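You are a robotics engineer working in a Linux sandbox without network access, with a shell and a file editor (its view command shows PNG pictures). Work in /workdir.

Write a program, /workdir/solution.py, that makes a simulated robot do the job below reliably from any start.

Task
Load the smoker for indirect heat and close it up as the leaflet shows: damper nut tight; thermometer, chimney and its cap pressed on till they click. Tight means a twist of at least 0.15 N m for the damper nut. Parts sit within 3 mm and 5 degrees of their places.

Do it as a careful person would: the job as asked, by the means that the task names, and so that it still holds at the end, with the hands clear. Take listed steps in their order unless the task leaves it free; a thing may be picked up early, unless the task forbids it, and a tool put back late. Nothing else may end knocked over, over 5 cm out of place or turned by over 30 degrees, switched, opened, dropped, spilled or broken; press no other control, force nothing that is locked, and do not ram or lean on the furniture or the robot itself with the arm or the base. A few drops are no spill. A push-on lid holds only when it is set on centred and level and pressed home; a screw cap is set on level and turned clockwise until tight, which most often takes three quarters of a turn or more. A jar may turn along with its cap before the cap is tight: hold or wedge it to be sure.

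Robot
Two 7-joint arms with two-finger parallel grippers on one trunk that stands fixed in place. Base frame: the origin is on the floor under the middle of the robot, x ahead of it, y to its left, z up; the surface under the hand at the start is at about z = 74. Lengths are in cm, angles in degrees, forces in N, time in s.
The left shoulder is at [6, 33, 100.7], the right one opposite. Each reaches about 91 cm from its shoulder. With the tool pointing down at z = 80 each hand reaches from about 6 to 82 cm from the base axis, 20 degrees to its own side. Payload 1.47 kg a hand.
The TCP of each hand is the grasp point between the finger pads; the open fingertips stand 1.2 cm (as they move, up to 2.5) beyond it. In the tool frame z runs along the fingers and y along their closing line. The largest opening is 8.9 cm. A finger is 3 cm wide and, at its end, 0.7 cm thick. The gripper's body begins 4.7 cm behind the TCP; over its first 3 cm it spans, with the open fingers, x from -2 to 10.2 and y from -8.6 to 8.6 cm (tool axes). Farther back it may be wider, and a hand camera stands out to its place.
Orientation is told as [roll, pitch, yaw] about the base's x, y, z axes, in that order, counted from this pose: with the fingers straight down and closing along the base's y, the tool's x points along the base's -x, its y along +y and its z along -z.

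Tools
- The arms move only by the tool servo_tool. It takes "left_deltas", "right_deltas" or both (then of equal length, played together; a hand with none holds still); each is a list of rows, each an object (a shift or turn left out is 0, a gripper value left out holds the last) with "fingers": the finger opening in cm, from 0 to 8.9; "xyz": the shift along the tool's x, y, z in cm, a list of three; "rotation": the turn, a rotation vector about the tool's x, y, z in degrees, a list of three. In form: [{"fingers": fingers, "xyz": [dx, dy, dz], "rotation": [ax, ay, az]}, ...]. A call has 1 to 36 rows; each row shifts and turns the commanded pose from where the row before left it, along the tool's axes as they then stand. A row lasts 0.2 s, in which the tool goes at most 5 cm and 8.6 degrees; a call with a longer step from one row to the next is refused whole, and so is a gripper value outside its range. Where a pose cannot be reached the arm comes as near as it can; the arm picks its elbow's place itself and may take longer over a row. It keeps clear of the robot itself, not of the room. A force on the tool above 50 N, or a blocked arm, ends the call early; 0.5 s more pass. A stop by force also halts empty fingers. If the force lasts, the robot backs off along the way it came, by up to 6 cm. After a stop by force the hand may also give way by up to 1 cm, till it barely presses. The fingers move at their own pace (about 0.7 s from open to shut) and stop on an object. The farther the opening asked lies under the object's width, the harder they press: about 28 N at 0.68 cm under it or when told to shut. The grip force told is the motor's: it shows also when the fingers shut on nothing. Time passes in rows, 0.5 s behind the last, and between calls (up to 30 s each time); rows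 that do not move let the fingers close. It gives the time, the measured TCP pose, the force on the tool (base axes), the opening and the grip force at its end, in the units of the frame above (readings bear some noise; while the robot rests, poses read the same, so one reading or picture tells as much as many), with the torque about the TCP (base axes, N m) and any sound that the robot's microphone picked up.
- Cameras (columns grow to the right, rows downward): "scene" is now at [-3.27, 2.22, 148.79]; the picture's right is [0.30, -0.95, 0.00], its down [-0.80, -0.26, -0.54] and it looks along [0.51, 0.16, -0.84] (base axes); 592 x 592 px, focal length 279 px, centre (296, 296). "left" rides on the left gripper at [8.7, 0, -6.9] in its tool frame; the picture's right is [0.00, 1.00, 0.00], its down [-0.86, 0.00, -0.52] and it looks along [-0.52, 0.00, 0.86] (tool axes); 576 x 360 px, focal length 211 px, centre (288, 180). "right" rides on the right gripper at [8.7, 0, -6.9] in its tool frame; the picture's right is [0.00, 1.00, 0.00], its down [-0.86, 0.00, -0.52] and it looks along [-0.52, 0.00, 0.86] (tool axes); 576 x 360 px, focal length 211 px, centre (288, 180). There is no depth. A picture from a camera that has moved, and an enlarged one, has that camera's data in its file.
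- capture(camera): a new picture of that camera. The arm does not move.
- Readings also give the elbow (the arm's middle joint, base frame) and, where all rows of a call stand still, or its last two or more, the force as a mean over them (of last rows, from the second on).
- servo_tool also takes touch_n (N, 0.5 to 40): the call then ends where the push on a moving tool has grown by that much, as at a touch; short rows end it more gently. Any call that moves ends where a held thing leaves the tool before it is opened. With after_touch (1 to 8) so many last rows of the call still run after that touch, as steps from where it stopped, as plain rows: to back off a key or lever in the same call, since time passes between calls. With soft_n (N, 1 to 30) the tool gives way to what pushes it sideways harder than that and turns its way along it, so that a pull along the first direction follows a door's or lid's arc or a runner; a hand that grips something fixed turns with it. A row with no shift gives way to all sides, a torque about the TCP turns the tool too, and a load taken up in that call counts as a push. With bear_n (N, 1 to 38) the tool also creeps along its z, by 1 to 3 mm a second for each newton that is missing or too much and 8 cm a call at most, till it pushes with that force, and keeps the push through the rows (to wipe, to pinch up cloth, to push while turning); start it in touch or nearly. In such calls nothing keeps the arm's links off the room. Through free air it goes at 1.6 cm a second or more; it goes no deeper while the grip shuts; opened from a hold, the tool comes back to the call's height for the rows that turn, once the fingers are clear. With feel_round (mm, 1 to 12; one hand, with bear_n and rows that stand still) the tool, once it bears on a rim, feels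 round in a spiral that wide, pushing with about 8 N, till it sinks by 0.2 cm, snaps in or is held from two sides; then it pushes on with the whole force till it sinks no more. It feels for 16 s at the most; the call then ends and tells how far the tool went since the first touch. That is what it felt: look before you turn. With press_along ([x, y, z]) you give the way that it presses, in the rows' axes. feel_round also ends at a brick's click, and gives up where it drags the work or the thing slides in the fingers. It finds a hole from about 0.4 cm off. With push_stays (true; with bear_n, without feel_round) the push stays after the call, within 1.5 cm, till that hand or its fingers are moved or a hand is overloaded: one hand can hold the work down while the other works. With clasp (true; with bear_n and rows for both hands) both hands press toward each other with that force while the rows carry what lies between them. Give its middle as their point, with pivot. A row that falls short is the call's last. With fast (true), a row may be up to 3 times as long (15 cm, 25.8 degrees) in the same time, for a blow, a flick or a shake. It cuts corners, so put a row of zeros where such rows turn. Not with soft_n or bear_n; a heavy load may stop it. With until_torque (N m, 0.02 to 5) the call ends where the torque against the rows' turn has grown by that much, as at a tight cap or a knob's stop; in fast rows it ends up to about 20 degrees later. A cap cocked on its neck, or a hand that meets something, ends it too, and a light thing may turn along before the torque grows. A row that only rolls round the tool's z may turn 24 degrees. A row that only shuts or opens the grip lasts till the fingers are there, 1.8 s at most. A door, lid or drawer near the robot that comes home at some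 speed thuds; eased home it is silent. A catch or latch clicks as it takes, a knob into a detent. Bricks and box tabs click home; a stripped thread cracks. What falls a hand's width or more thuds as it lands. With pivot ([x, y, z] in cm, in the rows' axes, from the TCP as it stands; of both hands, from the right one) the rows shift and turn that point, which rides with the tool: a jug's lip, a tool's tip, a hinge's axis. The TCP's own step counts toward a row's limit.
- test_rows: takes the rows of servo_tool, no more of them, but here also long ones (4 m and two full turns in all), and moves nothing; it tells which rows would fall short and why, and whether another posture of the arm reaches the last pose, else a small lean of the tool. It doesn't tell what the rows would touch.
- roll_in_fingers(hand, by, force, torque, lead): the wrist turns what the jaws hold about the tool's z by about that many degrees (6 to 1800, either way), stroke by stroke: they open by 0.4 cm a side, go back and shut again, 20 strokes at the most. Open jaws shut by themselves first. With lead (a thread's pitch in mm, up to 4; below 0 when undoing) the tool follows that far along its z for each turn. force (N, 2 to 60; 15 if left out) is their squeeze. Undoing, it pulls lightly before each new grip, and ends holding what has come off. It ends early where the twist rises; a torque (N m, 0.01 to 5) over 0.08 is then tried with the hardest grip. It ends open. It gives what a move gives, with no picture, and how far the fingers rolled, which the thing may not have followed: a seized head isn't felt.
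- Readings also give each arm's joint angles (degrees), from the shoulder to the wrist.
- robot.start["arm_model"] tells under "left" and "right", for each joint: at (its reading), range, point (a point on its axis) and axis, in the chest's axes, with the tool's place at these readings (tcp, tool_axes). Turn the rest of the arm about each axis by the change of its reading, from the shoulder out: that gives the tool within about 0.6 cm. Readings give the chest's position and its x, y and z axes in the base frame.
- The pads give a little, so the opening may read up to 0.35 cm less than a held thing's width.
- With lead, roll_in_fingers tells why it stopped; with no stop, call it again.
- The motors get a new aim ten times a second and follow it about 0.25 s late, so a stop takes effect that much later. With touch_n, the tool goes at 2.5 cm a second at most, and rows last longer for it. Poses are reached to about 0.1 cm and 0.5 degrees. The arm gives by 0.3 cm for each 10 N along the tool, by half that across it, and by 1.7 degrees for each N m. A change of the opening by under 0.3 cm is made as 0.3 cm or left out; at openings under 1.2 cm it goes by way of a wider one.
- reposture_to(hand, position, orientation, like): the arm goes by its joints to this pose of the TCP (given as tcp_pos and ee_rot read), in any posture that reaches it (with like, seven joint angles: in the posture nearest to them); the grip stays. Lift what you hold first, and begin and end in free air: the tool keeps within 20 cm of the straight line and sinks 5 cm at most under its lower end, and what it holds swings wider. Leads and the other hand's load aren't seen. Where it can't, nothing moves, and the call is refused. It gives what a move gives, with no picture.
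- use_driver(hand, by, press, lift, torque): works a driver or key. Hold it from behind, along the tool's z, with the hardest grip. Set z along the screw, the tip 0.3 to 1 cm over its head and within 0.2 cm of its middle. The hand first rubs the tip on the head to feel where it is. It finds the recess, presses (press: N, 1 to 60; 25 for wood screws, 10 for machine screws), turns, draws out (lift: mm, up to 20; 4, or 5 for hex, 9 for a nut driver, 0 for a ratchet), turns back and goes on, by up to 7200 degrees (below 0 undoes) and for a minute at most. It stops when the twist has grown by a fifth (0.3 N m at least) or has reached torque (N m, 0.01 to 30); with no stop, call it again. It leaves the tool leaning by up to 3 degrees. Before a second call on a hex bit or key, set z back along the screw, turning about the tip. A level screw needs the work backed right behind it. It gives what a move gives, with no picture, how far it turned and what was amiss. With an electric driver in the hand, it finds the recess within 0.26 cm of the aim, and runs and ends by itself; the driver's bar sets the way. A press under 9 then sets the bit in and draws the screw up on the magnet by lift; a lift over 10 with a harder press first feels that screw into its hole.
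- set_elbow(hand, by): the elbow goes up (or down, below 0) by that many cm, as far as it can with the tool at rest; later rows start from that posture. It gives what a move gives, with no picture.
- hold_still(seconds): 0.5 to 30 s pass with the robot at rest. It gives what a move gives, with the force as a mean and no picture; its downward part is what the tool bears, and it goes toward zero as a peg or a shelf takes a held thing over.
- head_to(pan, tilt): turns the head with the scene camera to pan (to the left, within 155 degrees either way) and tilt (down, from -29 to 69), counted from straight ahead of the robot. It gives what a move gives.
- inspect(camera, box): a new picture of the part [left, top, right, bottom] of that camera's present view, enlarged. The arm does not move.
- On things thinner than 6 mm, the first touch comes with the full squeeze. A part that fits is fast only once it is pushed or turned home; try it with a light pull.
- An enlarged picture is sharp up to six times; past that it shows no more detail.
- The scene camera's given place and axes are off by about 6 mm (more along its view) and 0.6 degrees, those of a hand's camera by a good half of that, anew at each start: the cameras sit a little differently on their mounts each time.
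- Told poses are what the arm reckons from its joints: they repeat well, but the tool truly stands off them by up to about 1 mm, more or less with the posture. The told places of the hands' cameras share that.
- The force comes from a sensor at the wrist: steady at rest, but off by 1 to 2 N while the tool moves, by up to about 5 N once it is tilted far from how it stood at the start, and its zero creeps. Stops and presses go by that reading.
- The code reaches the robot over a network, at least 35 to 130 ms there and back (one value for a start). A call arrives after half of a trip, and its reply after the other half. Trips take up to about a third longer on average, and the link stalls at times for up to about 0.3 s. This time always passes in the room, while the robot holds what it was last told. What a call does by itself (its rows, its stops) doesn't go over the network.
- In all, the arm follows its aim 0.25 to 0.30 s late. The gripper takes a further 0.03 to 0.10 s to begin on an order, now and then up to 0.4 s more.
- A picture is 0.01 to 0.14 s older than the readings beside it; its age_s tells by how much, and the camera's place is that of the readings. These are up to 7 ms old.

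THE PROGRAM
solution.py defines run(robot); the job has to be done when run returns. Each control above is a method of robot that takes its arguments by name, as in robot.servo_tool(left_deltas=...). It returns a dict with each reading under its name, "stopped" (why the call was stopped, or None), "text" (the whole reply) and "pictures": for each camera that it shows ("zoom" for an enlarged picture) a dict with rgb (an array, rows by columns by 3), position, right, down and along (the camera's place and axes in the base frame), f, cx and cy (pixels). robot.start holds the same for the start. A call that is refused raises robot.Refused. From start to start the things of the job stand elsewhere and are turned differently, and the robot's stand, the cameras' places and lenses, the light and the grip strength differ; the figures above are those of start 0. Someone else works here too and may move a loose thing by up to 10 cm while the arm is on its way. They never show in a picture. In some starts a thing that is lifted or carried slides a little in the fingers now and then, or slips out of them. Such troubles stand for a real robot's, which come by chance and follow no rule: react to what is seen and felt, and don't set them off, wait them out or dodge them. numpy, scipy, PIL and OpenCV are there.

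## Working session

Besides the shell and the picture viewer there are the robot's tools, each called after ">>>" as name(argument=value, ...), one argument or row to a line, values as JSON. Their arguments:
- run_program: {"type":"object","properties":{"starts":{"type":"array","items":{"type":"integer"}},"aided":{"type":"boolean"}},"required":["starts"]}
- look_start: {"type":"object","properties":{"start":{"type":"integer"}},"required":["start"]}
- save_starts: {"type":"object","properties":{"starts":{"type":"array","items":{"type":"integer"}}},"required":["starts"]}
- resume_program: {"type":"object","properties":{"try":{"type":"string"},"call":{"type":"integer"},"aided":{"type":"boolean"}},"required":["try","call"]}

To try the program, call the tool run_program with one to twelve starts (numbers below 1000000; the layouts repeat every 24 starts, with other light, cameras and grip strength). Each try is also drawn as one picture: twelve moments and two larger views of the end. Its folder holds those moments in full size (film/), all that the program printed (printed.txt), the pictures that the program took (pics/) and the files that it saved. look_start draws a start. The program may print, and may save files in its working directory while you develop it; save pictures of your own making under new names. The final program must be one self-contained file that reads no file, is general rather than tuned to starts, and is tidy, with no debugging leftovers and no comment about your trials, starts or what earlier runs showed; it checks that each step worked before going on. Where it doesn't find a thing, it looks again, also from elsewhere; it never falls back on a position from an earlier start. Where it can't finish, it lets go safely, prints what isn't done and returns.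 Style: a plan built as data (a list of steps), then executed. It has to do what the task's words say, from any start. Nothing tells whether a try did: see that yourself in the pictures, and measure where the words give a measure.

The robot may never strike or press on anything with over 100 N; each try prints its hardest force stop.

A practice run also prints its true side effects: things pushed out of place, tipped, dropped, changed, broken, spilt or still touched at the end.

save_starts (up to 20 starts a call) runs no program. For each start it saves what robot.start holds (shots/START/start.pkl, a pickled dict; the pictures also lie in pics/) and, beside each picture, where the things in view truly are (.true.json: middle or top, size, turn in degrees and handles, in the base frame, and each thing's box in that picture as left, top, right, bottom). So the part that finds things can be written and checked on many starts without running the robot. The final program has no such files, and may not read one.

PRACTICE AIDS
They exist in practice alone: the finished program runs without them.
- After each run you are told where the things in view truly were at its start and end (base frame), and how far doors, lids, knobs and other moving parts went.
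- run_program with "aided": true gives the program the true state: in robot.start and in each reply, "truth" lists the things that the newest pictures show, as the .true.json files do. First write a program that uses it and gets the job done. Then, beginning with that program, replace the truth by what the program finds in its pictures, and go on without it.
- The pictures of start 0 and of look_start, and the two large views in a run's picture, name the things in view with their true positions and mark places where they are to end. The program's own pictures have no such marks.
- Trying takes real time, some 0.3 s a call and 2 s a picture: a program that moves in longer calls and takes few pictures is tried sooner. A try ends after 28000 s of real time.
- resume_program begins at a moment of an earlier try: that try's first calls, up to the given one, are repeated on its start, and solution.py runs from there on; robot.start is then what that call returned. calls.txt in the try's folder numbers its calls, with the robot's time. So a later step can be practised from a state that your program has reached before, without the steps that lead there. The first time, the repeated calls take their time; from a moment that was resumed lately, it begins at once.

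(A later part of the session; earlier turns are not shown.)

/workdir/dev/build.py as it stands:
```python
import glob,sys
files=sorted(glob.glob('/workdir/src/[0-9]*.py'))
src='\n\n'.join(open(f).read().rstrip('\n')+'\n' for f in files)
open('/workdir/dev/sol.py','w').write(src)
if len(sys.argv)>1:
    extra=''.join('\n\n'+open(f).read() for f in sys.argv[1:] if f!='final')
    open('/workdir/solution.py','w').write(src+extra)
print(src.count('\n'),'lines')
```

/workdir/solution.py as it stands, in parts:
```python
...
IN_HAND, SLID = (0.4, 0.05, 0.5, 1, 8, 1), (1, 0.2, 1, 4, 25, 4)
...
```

View /tmp/f41.png

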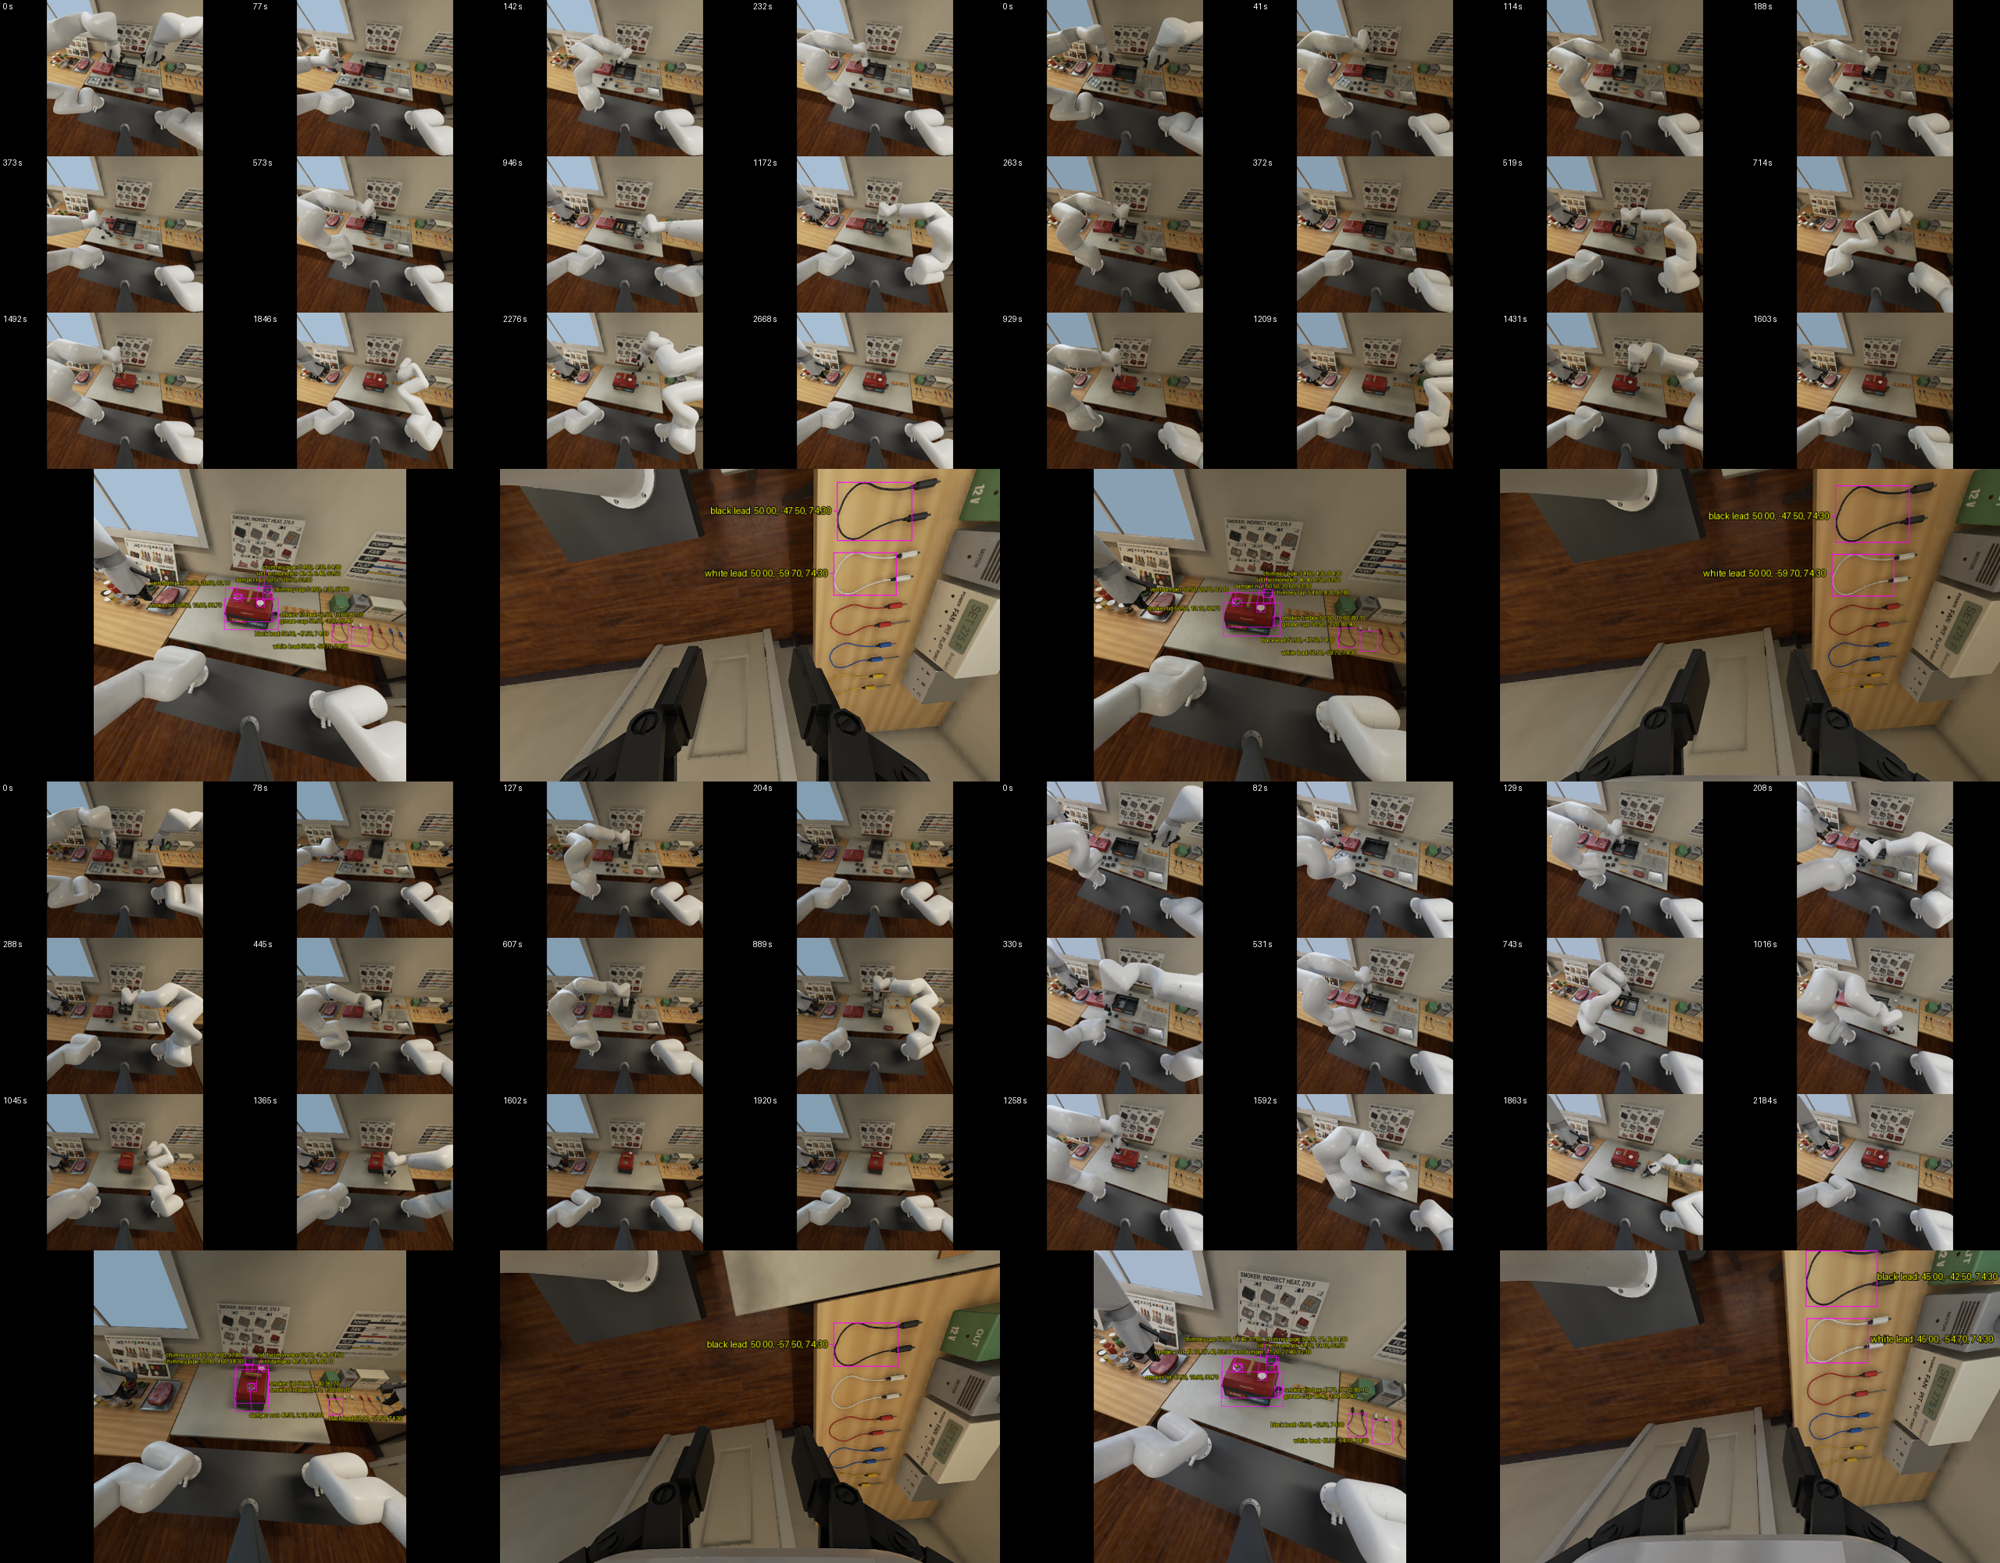

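```bash
cd /workdir/dev; cat > guard.py <<'E'
import time

_run = run


class _CutOff(BaseException):
    pass


class _Timed:
    def __init__(self, robot):
        self._robot, self._end = robot, time.time() + 3120

    def __getattr__(self, name):
        if name not in ("start", "Refused") and time.time() > self._end:
            raise _CutOff("cut off by the wall clock")
        return getattr(self._robot, name)


def run(robot):
    _run(_Timed(robot))
E
python build.py guard.py; cd ..; python - <<'E'
import solution
class R:
    start={}; Refused=ValueError
    def capture(self): return 1
t=solution._Timed(R()); print(t.capture(), t.start, t.Refused)
E
diff dev/final_041.py solution.py | grep -c '^<'
```

```text
2772 lines
1 {} <class 'ValueError'>
0
```

>>> run_program(
  starts=[164,152,137,138],
)

```text
start 164: the program ran to its end; ended at 1955 s after 1158 calls; force stops 0; side effects: none; picture: runs/042_start164/film.png
truly, at the start (base frame, cm): smoker firebox middle [56.6, 0.0, 80.1], turned -89.0 degrees; charcoal basket middle [38.3, 46.8, 77.0], turned -3.0 degrees; charcoal briquette middle [35.0, 30.7, 75.4], turned -68.0 degrees; charcoal briquette middle [34.9, 21.8, 75.4], turned 173.0 degrees; charcoal briquette middle [42.3, 12.3, 75.4], turned -18.0 degrees; charcoal briquette middle [42.5, 29.4, 75.4], turned -81.0 degrees; charcoal briquette middle [42.0, 19.6, 75.4], turned -79.0 degrees; hickory stick middle [35.4, 3.3, 75.2], turned 0.0 degrees; hickory stick middle [43.2, 1.5, 75.2], turned -2.0 degrees; heat baffle middle [43.4, -13.3, 77.2], turned 3.0 degrees; drip pan middle [37.1, -35.2, 76.1], turned 8.0 degrees; cooking grate middle [55.3, -31.8, 75.9], turned -90.0 degrees; peppered brisket piece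 middle [34.8, -16.6, 76.0], turned -17.0 degrees; smoker lid middle [56.0, 33.8, 79.2], turned -90.0 degrees; vent damper middle [74.0, -20.6, 74.9], turned -54.0 degrees; grease cup middle [81.3, 39.5, 76.2], turned -34.0 degrees
truly, at the end (base frame, cm): smoker firebox middle [52.4, 0.3, 80.1], turned -88.0 degrees; smoker lid middle [52.3, 2.7, 90.7], turned -88.0 degrees; vent damper middle [52.2, 10.3, 92.1], turned -89.0 degrees; grease cup middle [52.8, -13.8, 80.4], turned -120.0 degrees; damper nut middle [52.1, 10.2, 93.3], turned -172.0 degrees; lid thermometer middle [48.3, -4.0, 93.5], turned -2.0 degrees; chimney pipe middle [56.6, -6.0, 94.3], turned 65.0 degrees; chimney cap middle [56.6, -6.0, 97.8], turned 124.0 degrees
The charcoal basket is 0.15 cm and 0.3 degrees off its place.
The briquette is 0.15 cm and 0.7 degrees off its place.
The briquette is 0.22 cm and 0.8 degrees off its place.
The briquette is 0.09 cm and 0.7 degrees off its place.
The briquette is 0.27 cm and 0.3 degrees off its place.
The briquette is 0.14 cm and 0.2 degrees off its place.
The briquette is 0.11 cm and 1.4 degrees off its place.
The briquette is 0.13 cm and 0.3 degrees off its place.
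The briquette is 0.29 cm and 0.1 degrees off its place.
The briquette is 0.04 cm and 1.9 degrees off its place.
The hickory stick is 0.16 cm and 0.1 degrees off its place.
The hickory stick is 0.12 cm and 0.4 degrees off its place.
The drip pan is 0.08 cm and 0.1 degrees off its place.
The heat baffle is 0.01 cm and 0.2 degrees off its place.
The grease cup is 0.15 cm and 0.0 degrees off its place.
The cooking grate is 0.00 cm and 0.0 degrees off its place.
Trying to put the brisket in its place: the brisket left the fingers.
The brisket is 0.07 cm and 0.3 degrees off its place.
The lid is 0.11 cm and 0.2 degrees off its place.
The vent damper is 0.06 cm and 0.5 degrees off its place.
The damper nut is 0.11 cm and 0.0 degrees off its place.
The thermometer is 0.04 cm and 0.0 degrees off its place.
The chimney pipe is 0.09 cm and 0.0 degrees off its place.
The chimney cap goes 0.74 cm into the chimney pipe.
The chimney cap is 0.03 cm and 0.0 degrees off its place.

start 152: the program ran to its end; ended at 1633 s after 956 calls; force stops 0; side effects: none; picture: runs/042_start152/film.png
truly, at the start (base frame, cm): smoker firebox middle [50.5, 15.6, 80.1], turned -90.0 degrees; charcoal basket middle [30.9, 55.9, 77.0], turned 1.0 degrees; charcoal briquette middle [28.5, 41.5, 75.4], turned 177.0 degrees; charcoal briquette middle [36.1, 34.4, 75.4], turned 21.0 degrees; charcoal briquette middle [28.2, 32.5, 75.4], turned -99.0 degrees; charcoal briquette middle [34.8, 41.8, 75.4], turned -97.0 degrees; charcoal briquette middle [35.3, 27.3, 75.4], turned -97.0 degrees; hickory stick middle [27.8, 13.0, 75.2], turned 5.0 degrees; hickory stick middle [34.5, 18.1, 75.2], turned -12.0 degrees; heat baffle middle [36.5, 0.9, 77.2], turned -4.0 degrees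; drip pan middle [32.6, -21.4, 76.1], turned -11.0 degrees; cooking grate middle [51.1, -16.6, 75.9], turned -89.0 degrees; peppered brisket piece middle [29.7, -2.0, 76.0], turned 3.0 degrees; smoker lid middle [51.0, 48.8, 79.2], turned -90.0 degrees; vent damper middle [74.6, 11.0, 74.4], turned 166.0 degrees; grease cup middle [66.6, 39.1, 76.2], turned 157.0 degrees
truly, at the end (base frame, cm): smoker firebox middle [50.5, 15.6, 80.1], turned -90.0 degrees; smoker lid middle [50.5, 18.0, 90.7], turned -90.0 degrees; vent damper middle [50.6, 25.5, 92.1], turned -180.0 degrees; grease cup middle [50.5, 1.8, 80.4], turned 162.0 degrees; damper nut middle [50.5, 25.5, 93.3], turned 6.0 degrees; lid thermometer middle [46.4, 11.4, 93.5], turned 40.0 degrees; chimney pipe middle [54.6, 9.3, 94.3], turned -101.0 degrees; chimney cap middle [54.6, 9.3, 97.8], turned -144.0 degrees; white lead middle [50.0, -54.7, 74.3]; black lead middle [50.0, -42.5, 74.3]
The charcoal basket is 0.06 cm and 0.1 degrees off its place.
The briquette is 0.10 cm and 0.9 degrees off its place.
The briquette is 0.26 cm and 0.3 degrees off its place.
The briquette is 0.08 cm and 0.4 degrees off its place.
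The briquette is 0.06 cm and 1.7 degrees off its place.
The briquette is 0.08 cm and 0.1 degrees off its place.
The briquette is 0.37 cm and 0.2 degrees off its place.
The briquette is 0.13 cm and 0.5 degrees off its place.
The briquette is 0.08 cm and 2.4 degrees off its place.
The hickory stick is 0.16 cm and 0.3 degrees off its place.
The hickory stick is 0.07 cm and 0.2 degrees off its place.
The drip pan is 0.07 cm and 0.1 degrees off its place.
The heat baffle is 0.04 cm and 0.1 degrees off its place.
The grease cup is 0.08 cm and 0.0 degrees off its place.
The cooking grate is 0.15 cm and 0.1 degrees off its place.
The brisket is 0.06 cm and 0.0 degrees off its place.
The lid is 0.02 cm and 0.2 degrees off its place.
The vent damper is 0.07 cm and 0.3 degrees off its place.
The damper nut is 0.07 cm and 0.0 degrees off its place.
The thermometer is 0.01 cm and 0.0 degrees off its place.
The chimney pipe is 0.11 cm and 0.0 degrees off its place.
The chimney cap goes 0.77 cm into the chimney pipe.
The chimney cap is 0.04 cm and 0.0 degrees off its place.

start 137: the program ran to its end; ended at 1995 s after 1218 calls; force stops 0; side effects: none; picture: runs/042_start137/film.png
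truly, at the start (base frame, cm): smoker firebox middle [50.7, 14.8, 80.1], turned -89.0 degrees; charcoal basket middle [32.1, 55.9, 77.0], turned 5.0 degrees; charcoal briquette middle [28.3, 43.0, 75.4], turned -36.0 degrees; charcoal briquette middle [28.6, 35.8, 75.4], turned -88.0 degrees; charcoal briquette middle [30.1, 24.9, 75.4], turned -76.0 degrees; charcoal briquette middle [37.6, 36.9, 75.4], turned -68.0 degrees; charcoal briquette middle [49.5, 43.4, 75.4], turned 155.0 degrees; charcoal briquette middle [37.1, 26.5, 75.4], turned -90.0 degrees; hickory stick middle [28.5, 15.4, 75.2], turned -2.0 degrees; hickory stick middle [37.5, 16.4, 75.2], turned 7.0 degrees; heat baffle middle [37.3, 0.2, 77.2], turned 0.0 degrees; drip pan middle [33.2, -17.9, 76.1], turned -3.0 degrees; cooking grate middle [50.3, -16.8, 75.9], turned -90.0 degrees; peppered brisket piece middle [29.9, 2.8, 76.0], turned -14.0 degrees; smoker lid middle [53.9, 60.2, 79.2], turned -3.0 degrees; vent damper middle [76.8, -28.5, 74.4], turned -63.0 degrees
truly, at the end (base frame, cm): smoker firebox middle [50.7, 14.8, 80.1], turned -89.0 degrees; smoker lid middle [50.5, 17.3, 90.7], turned -88.0 degrees; vent damper middle [50.4, 24.8, 92.1], turned 1.0 degrees; grease cup middle [51.1, 0.9, 80.4], turned -99.0 degrees; damper nut middle [50.3, 24.8, 93.3], turned 161.0 degrees; lid thermometer middle [46.5, 10.6, 93.5], turned 160.0 degrees; chimney pipe middle [54.8, 8.6, 94.3], turned -119.0 degrees; chimney cap middle [54.8, 8.6, 97.8], turned 114.0 degrees; white lead middle [50.0, -54.7, 74.3]; black lead middle [50.0, -42.5, 74.3]
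The charcoal basket is 0.04 cm and 0.0 degrees off its place.
The briquette is 0.21 cm and 0.3 degrees off its place.
The briquette is 0.12 cm and 0.4 degrees off its place.
The briquette is 0.31 cm and 0.1 degrees off its place.
The briquette is 0.11 cm and 0.7 degrees off its place.
The briquette is 0.12 cm and 0.4 degrees off its place.
The briquette is 0.27 cm and 0.2 degrees off its place.
The briquette is 0.07 cm and 0.1 degrees off its place.
The briquette is 0.08 cm and 1.8 degrees off its place.
The briquette is 0.26 cm and 0.5 degrees off its place.
The briquette is 0.07 cm and 1.3 degrees off its place.
The hickory stick is 0.16 cm and 0.1 degrees off its place.
The hickory stick is 0.25 cm and 1.1 degrees off its place.
Trying to put the hickory stick in its place: the hickory stick is off its place.
The hickory stick is 0.03 cm and 0.4 degrees off its place.
The drip pan is 0.05 cm and 0.1 degrees off its place.
The heat baffle is 0.05 cm and 0.2 degrees off its place.
The grease cup is 0.10 cm and 0.0 degrees off its place.
The cooking grate is 0.03 cm and 0.3 degrees off its place.
The brisket is 0.04 cm and 0.4 degrees off its place.
The lid is 0.13 cm and 0.1 degrees off its place.
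The vent damper is 0.04 cm and 0.4 degrees off its place.
The damper nut is 0.03 cm and 0.0 degrees off its place.
The thermometer is 0.08 cm and 0.0 degrees off its place.
The chimney pipe is 0.10 cm and 0.0 degrees off its place.
The chimney cap goes 0.91 cm into the chimney pipe.
Trying to stand the chimney pipe the right way up: it is upside down.
The chimney pipe is 0.15 cm and 0.0 degrees off its place.
The chimney cap goes 0.75 cm into the chimney pipe.
The chimney cap is 0.09 cm and 0.0 degrees off its place.

start 138: the program ran to its end; ended at 1933 s after 1164 calls; force stops 0; side effects: none; picture: runs/042_start138/film.png
truly, at the start (base frame, cm): smoker firebox middle [55.5, 5.6, 80.1], turned -90.0 degrees; charcoal basket middle [39.4, 45.2, 77.0], turned -5.0 degrees; charcoal briquette middle [35.1, 32.1, 75.4], turned -96.0 degrees; charcoal briquette middle [36.0, 22.8, 75.4], turned -94.0 degrees; charcoal briquette middle [33.0, 16.4, 75.4], turned -93.0 degrees; charcoal briquette middle [44.5, 30.5, 75.4], turned -89.0 degrees; charcoal briquette middle [42.1, 23.9, 75.4], turned -85.0 degrees; charcoal briquette middle [40.9, 15.1, 75.4], turned -79.0 degrees; hickory stick middle [34.4, 4.6, 75.2], turned 4.0 degrees; hickory stick middle [41.6, 3.3, 75.2], turned 18.0 degrees; heat baffle middle [41.6, -12.1, 77.2], turned -3.0 degrees; drip pan middle [37.0, -29.7, 76.1], turned 0.0 degrees; cooking grate middle [55.3, -26.8, 75.9], turned -90.0 degrees; peppered brisket piece middle [33.9, -11.1, 76.0], turned 0.0 degrees; smoker lid middle [59.0, 38.6, 79.2], turned -93.0 degrees; grease cup middle [78.1, 38.8, 76.2], turned -43.0 degrees
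truly, at the end (base frame, cm): smoker firebox middle [55.5, 5.6, 80.1], turned -90.0 degrees; smoker lid middle [55.4, 8.0, 90.7], turned -90.0 degrees; vent damper middle [55.4, 15.4, 92.1], turned 0.0 degrees; grease cup middle [55.5, -8.4, 80.4], turned 41.0 degrees; damper nut middle [55.4, 15.5, 93.3], turned -67.0 degrees; lid thermometer middle [51.2, 1.4, 93.5], turned -129.0 degrees; chimney pipe middle [59.4, -0.8, 94.3], turned 110.0 degrees; chimney cap middle [59.4, -0.8, 97.9], turned -57.0 degrees
The charcoal basket is 0.04 cm and 0.0 degrees off its place.
The briquette is 0.20 cm and 0.7 degrees off its place.
The briquette is 0.11 cm and 0.2 degrees off its place.
The briquette is 0.08 cm and 0.2 degrees off its place.
The briquette is 0.08 cm and 3.9 degrees off its place.
The briquette is 0.07 cm and 2.8 degrees off its place.
The briquette is 0.03 cm and 1.6 degrees off its place.
Trying to put the briquette in its place: the briquette is not where it was.
The briquette is 0.14 cm and 0.5 degrees off its place.
The briquette is 0.28 cm and 0.0 degrees off its place.
The briquette is 0.12 cm and 0.5 degrees off its place.
The hickory stick is 0.38 cm and 2.1 degrees off its place.
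Trying to put the hickory stick in its place: the hickory stick is off its place.
The hickory stick is 0.12 cm and 0.7 degrees off its place.
The hickory stick is 0.07 cm and 0.5 degrees off its place.
The drip pan is 0.06 cm and 0.2 degrees off its place.
The heat baffle is 0.03 cm and 0.1 degrees off its place.
The grease cup is 0.05 cm and 0.0 degrees off its place.
The cooking grate is 0.03 cm and 0.1 degrees off its place.
The brisket is 0.06 cm and 0.3 degrees off its place.
The lid is 0.04 cm and 0.3 degrees off its place.
The vent damper is 0.10 cm and 0.1 degrees off its place.
The damper nut is 0.16 cm and 0.0 degrees off its place.
The thermometer is 0.05 cm and 0.0 degrees off its place.
The chimney pipe is 0.07 cm and 0.0 degrees off its place.
The chimney cap goes 0.91 cm into the chimney pipe.
Trying to stand the chimney pipe the right way up: it is upside down.
The chimney pipe is 0.01 cm and 0.0 degrees off its place.
The chimney cap goes 0.77 cm into the chimney pipe.
The chimney cap is 0.02 cm and 0.0 degrees off its place.
```

```bash
cd /workdir; cp dev/final_041.py solution.py; cmp solution.py runs/041_start139/solution.py && echo "clean final restored"
```

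```text
clean final restored
```

```bash
cd /workdir; python - <<'E'
from PIL import Image
ims=[Image.open(f'/workdir/runs/042_start{s}/film.png').crop((0,600,640,1000)) for s in (164,152,137,138)]
o=Image.new('RGB',(1280,800))
for i,im in enumerate(ims): o.paste(im,(640*(i%2),400*(i//2)))
o.save('/tmp/f42.png')
E
grep -c "Not done" runs/04[12]_*/printed.txt; grep -n "^import\|^from" solution.py; grep -niE "debug|todo|truth|start ?[0-9]|earlier run|_CutOff|time\.time|imwrite|\.save\(" solution.py; python -c "import solution; print('imports,', len(solution.PLAN), 'steps')"; cmp solution.py runs/041_start149/solution.py && echo "identical to the file of run 041"; diff solution.py runs/042_start164/solution.py | grep -c '^<'; grep -h "left the fingers\|slid too far" runs/039_start12[69]/log.txt runs/04[12]_*/printed.txt | sort | uniq -c; grep -c "SLID\|slid" runs/039_start12[69]/log.txt; ls runs/042_start138/pics | tail -3
```

```text
runs/041_start130/printed.txt:0
runs/041_start139/printed.txt:0
runs/041_start143/printed.txt:0
runs/041_start149/printed.txt:0
runs/042_start137/printed.txt:0
runs/042_start138/printed.txt:0
runs/042_start152/printed.txt:0
runs/042_start164/printed.txt:0
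8:from collections import Counter
9:from contextlib import ExitStack, contextmanager, suppress
10:from dataclasses import dataclass, replace
11:from functools import cached_property, lru_cache
12:from itertools import cycle, product
13:from typing import NamedTuple
15:import cv2
16:import numpy as np
17:from scipy.linalg import block_diag
18:from scipy.ndimage import gaussian_filter1d, maximum_filter1d
19:from scipy.spatial import ConvexHull
20:from scipy.spatial.transform import Rotation
imports, 49 steps
identical to the file of run 041
0
      2 Trying to put the briquette in its place: the briquette left the fingers.
      1 Trying to put the brisket in its place: the brisket left the fingers.
      2 Trying to put the chimney pipe in its place: the chimney pipe left the fingers.
      1 Trying to put the hickory stick in its place: the hickory stick has slid too far in the fingers.
runs/039_start126/log.txt:6
runs/039_start129/log.txt:5
994_zoom.png
997_zoom.json
997_zoom.png
```

View /tmp/f42.png

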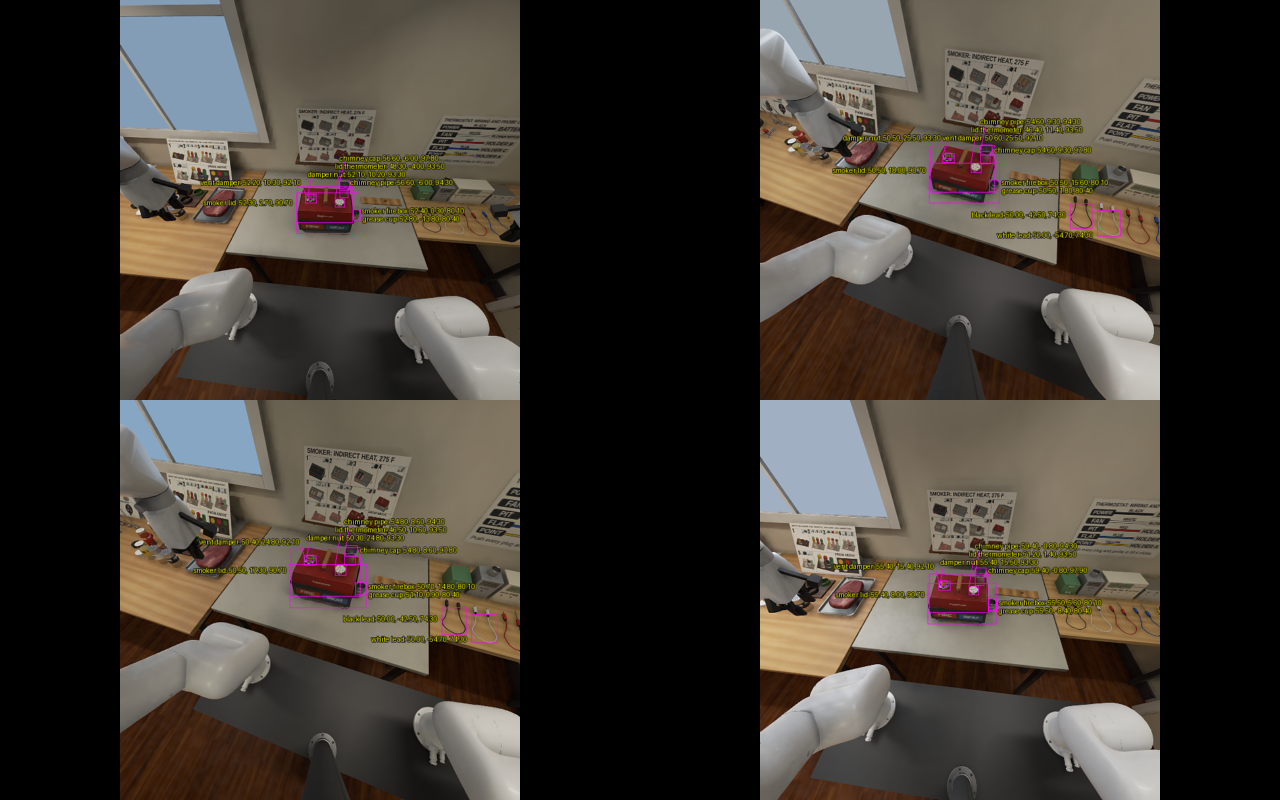

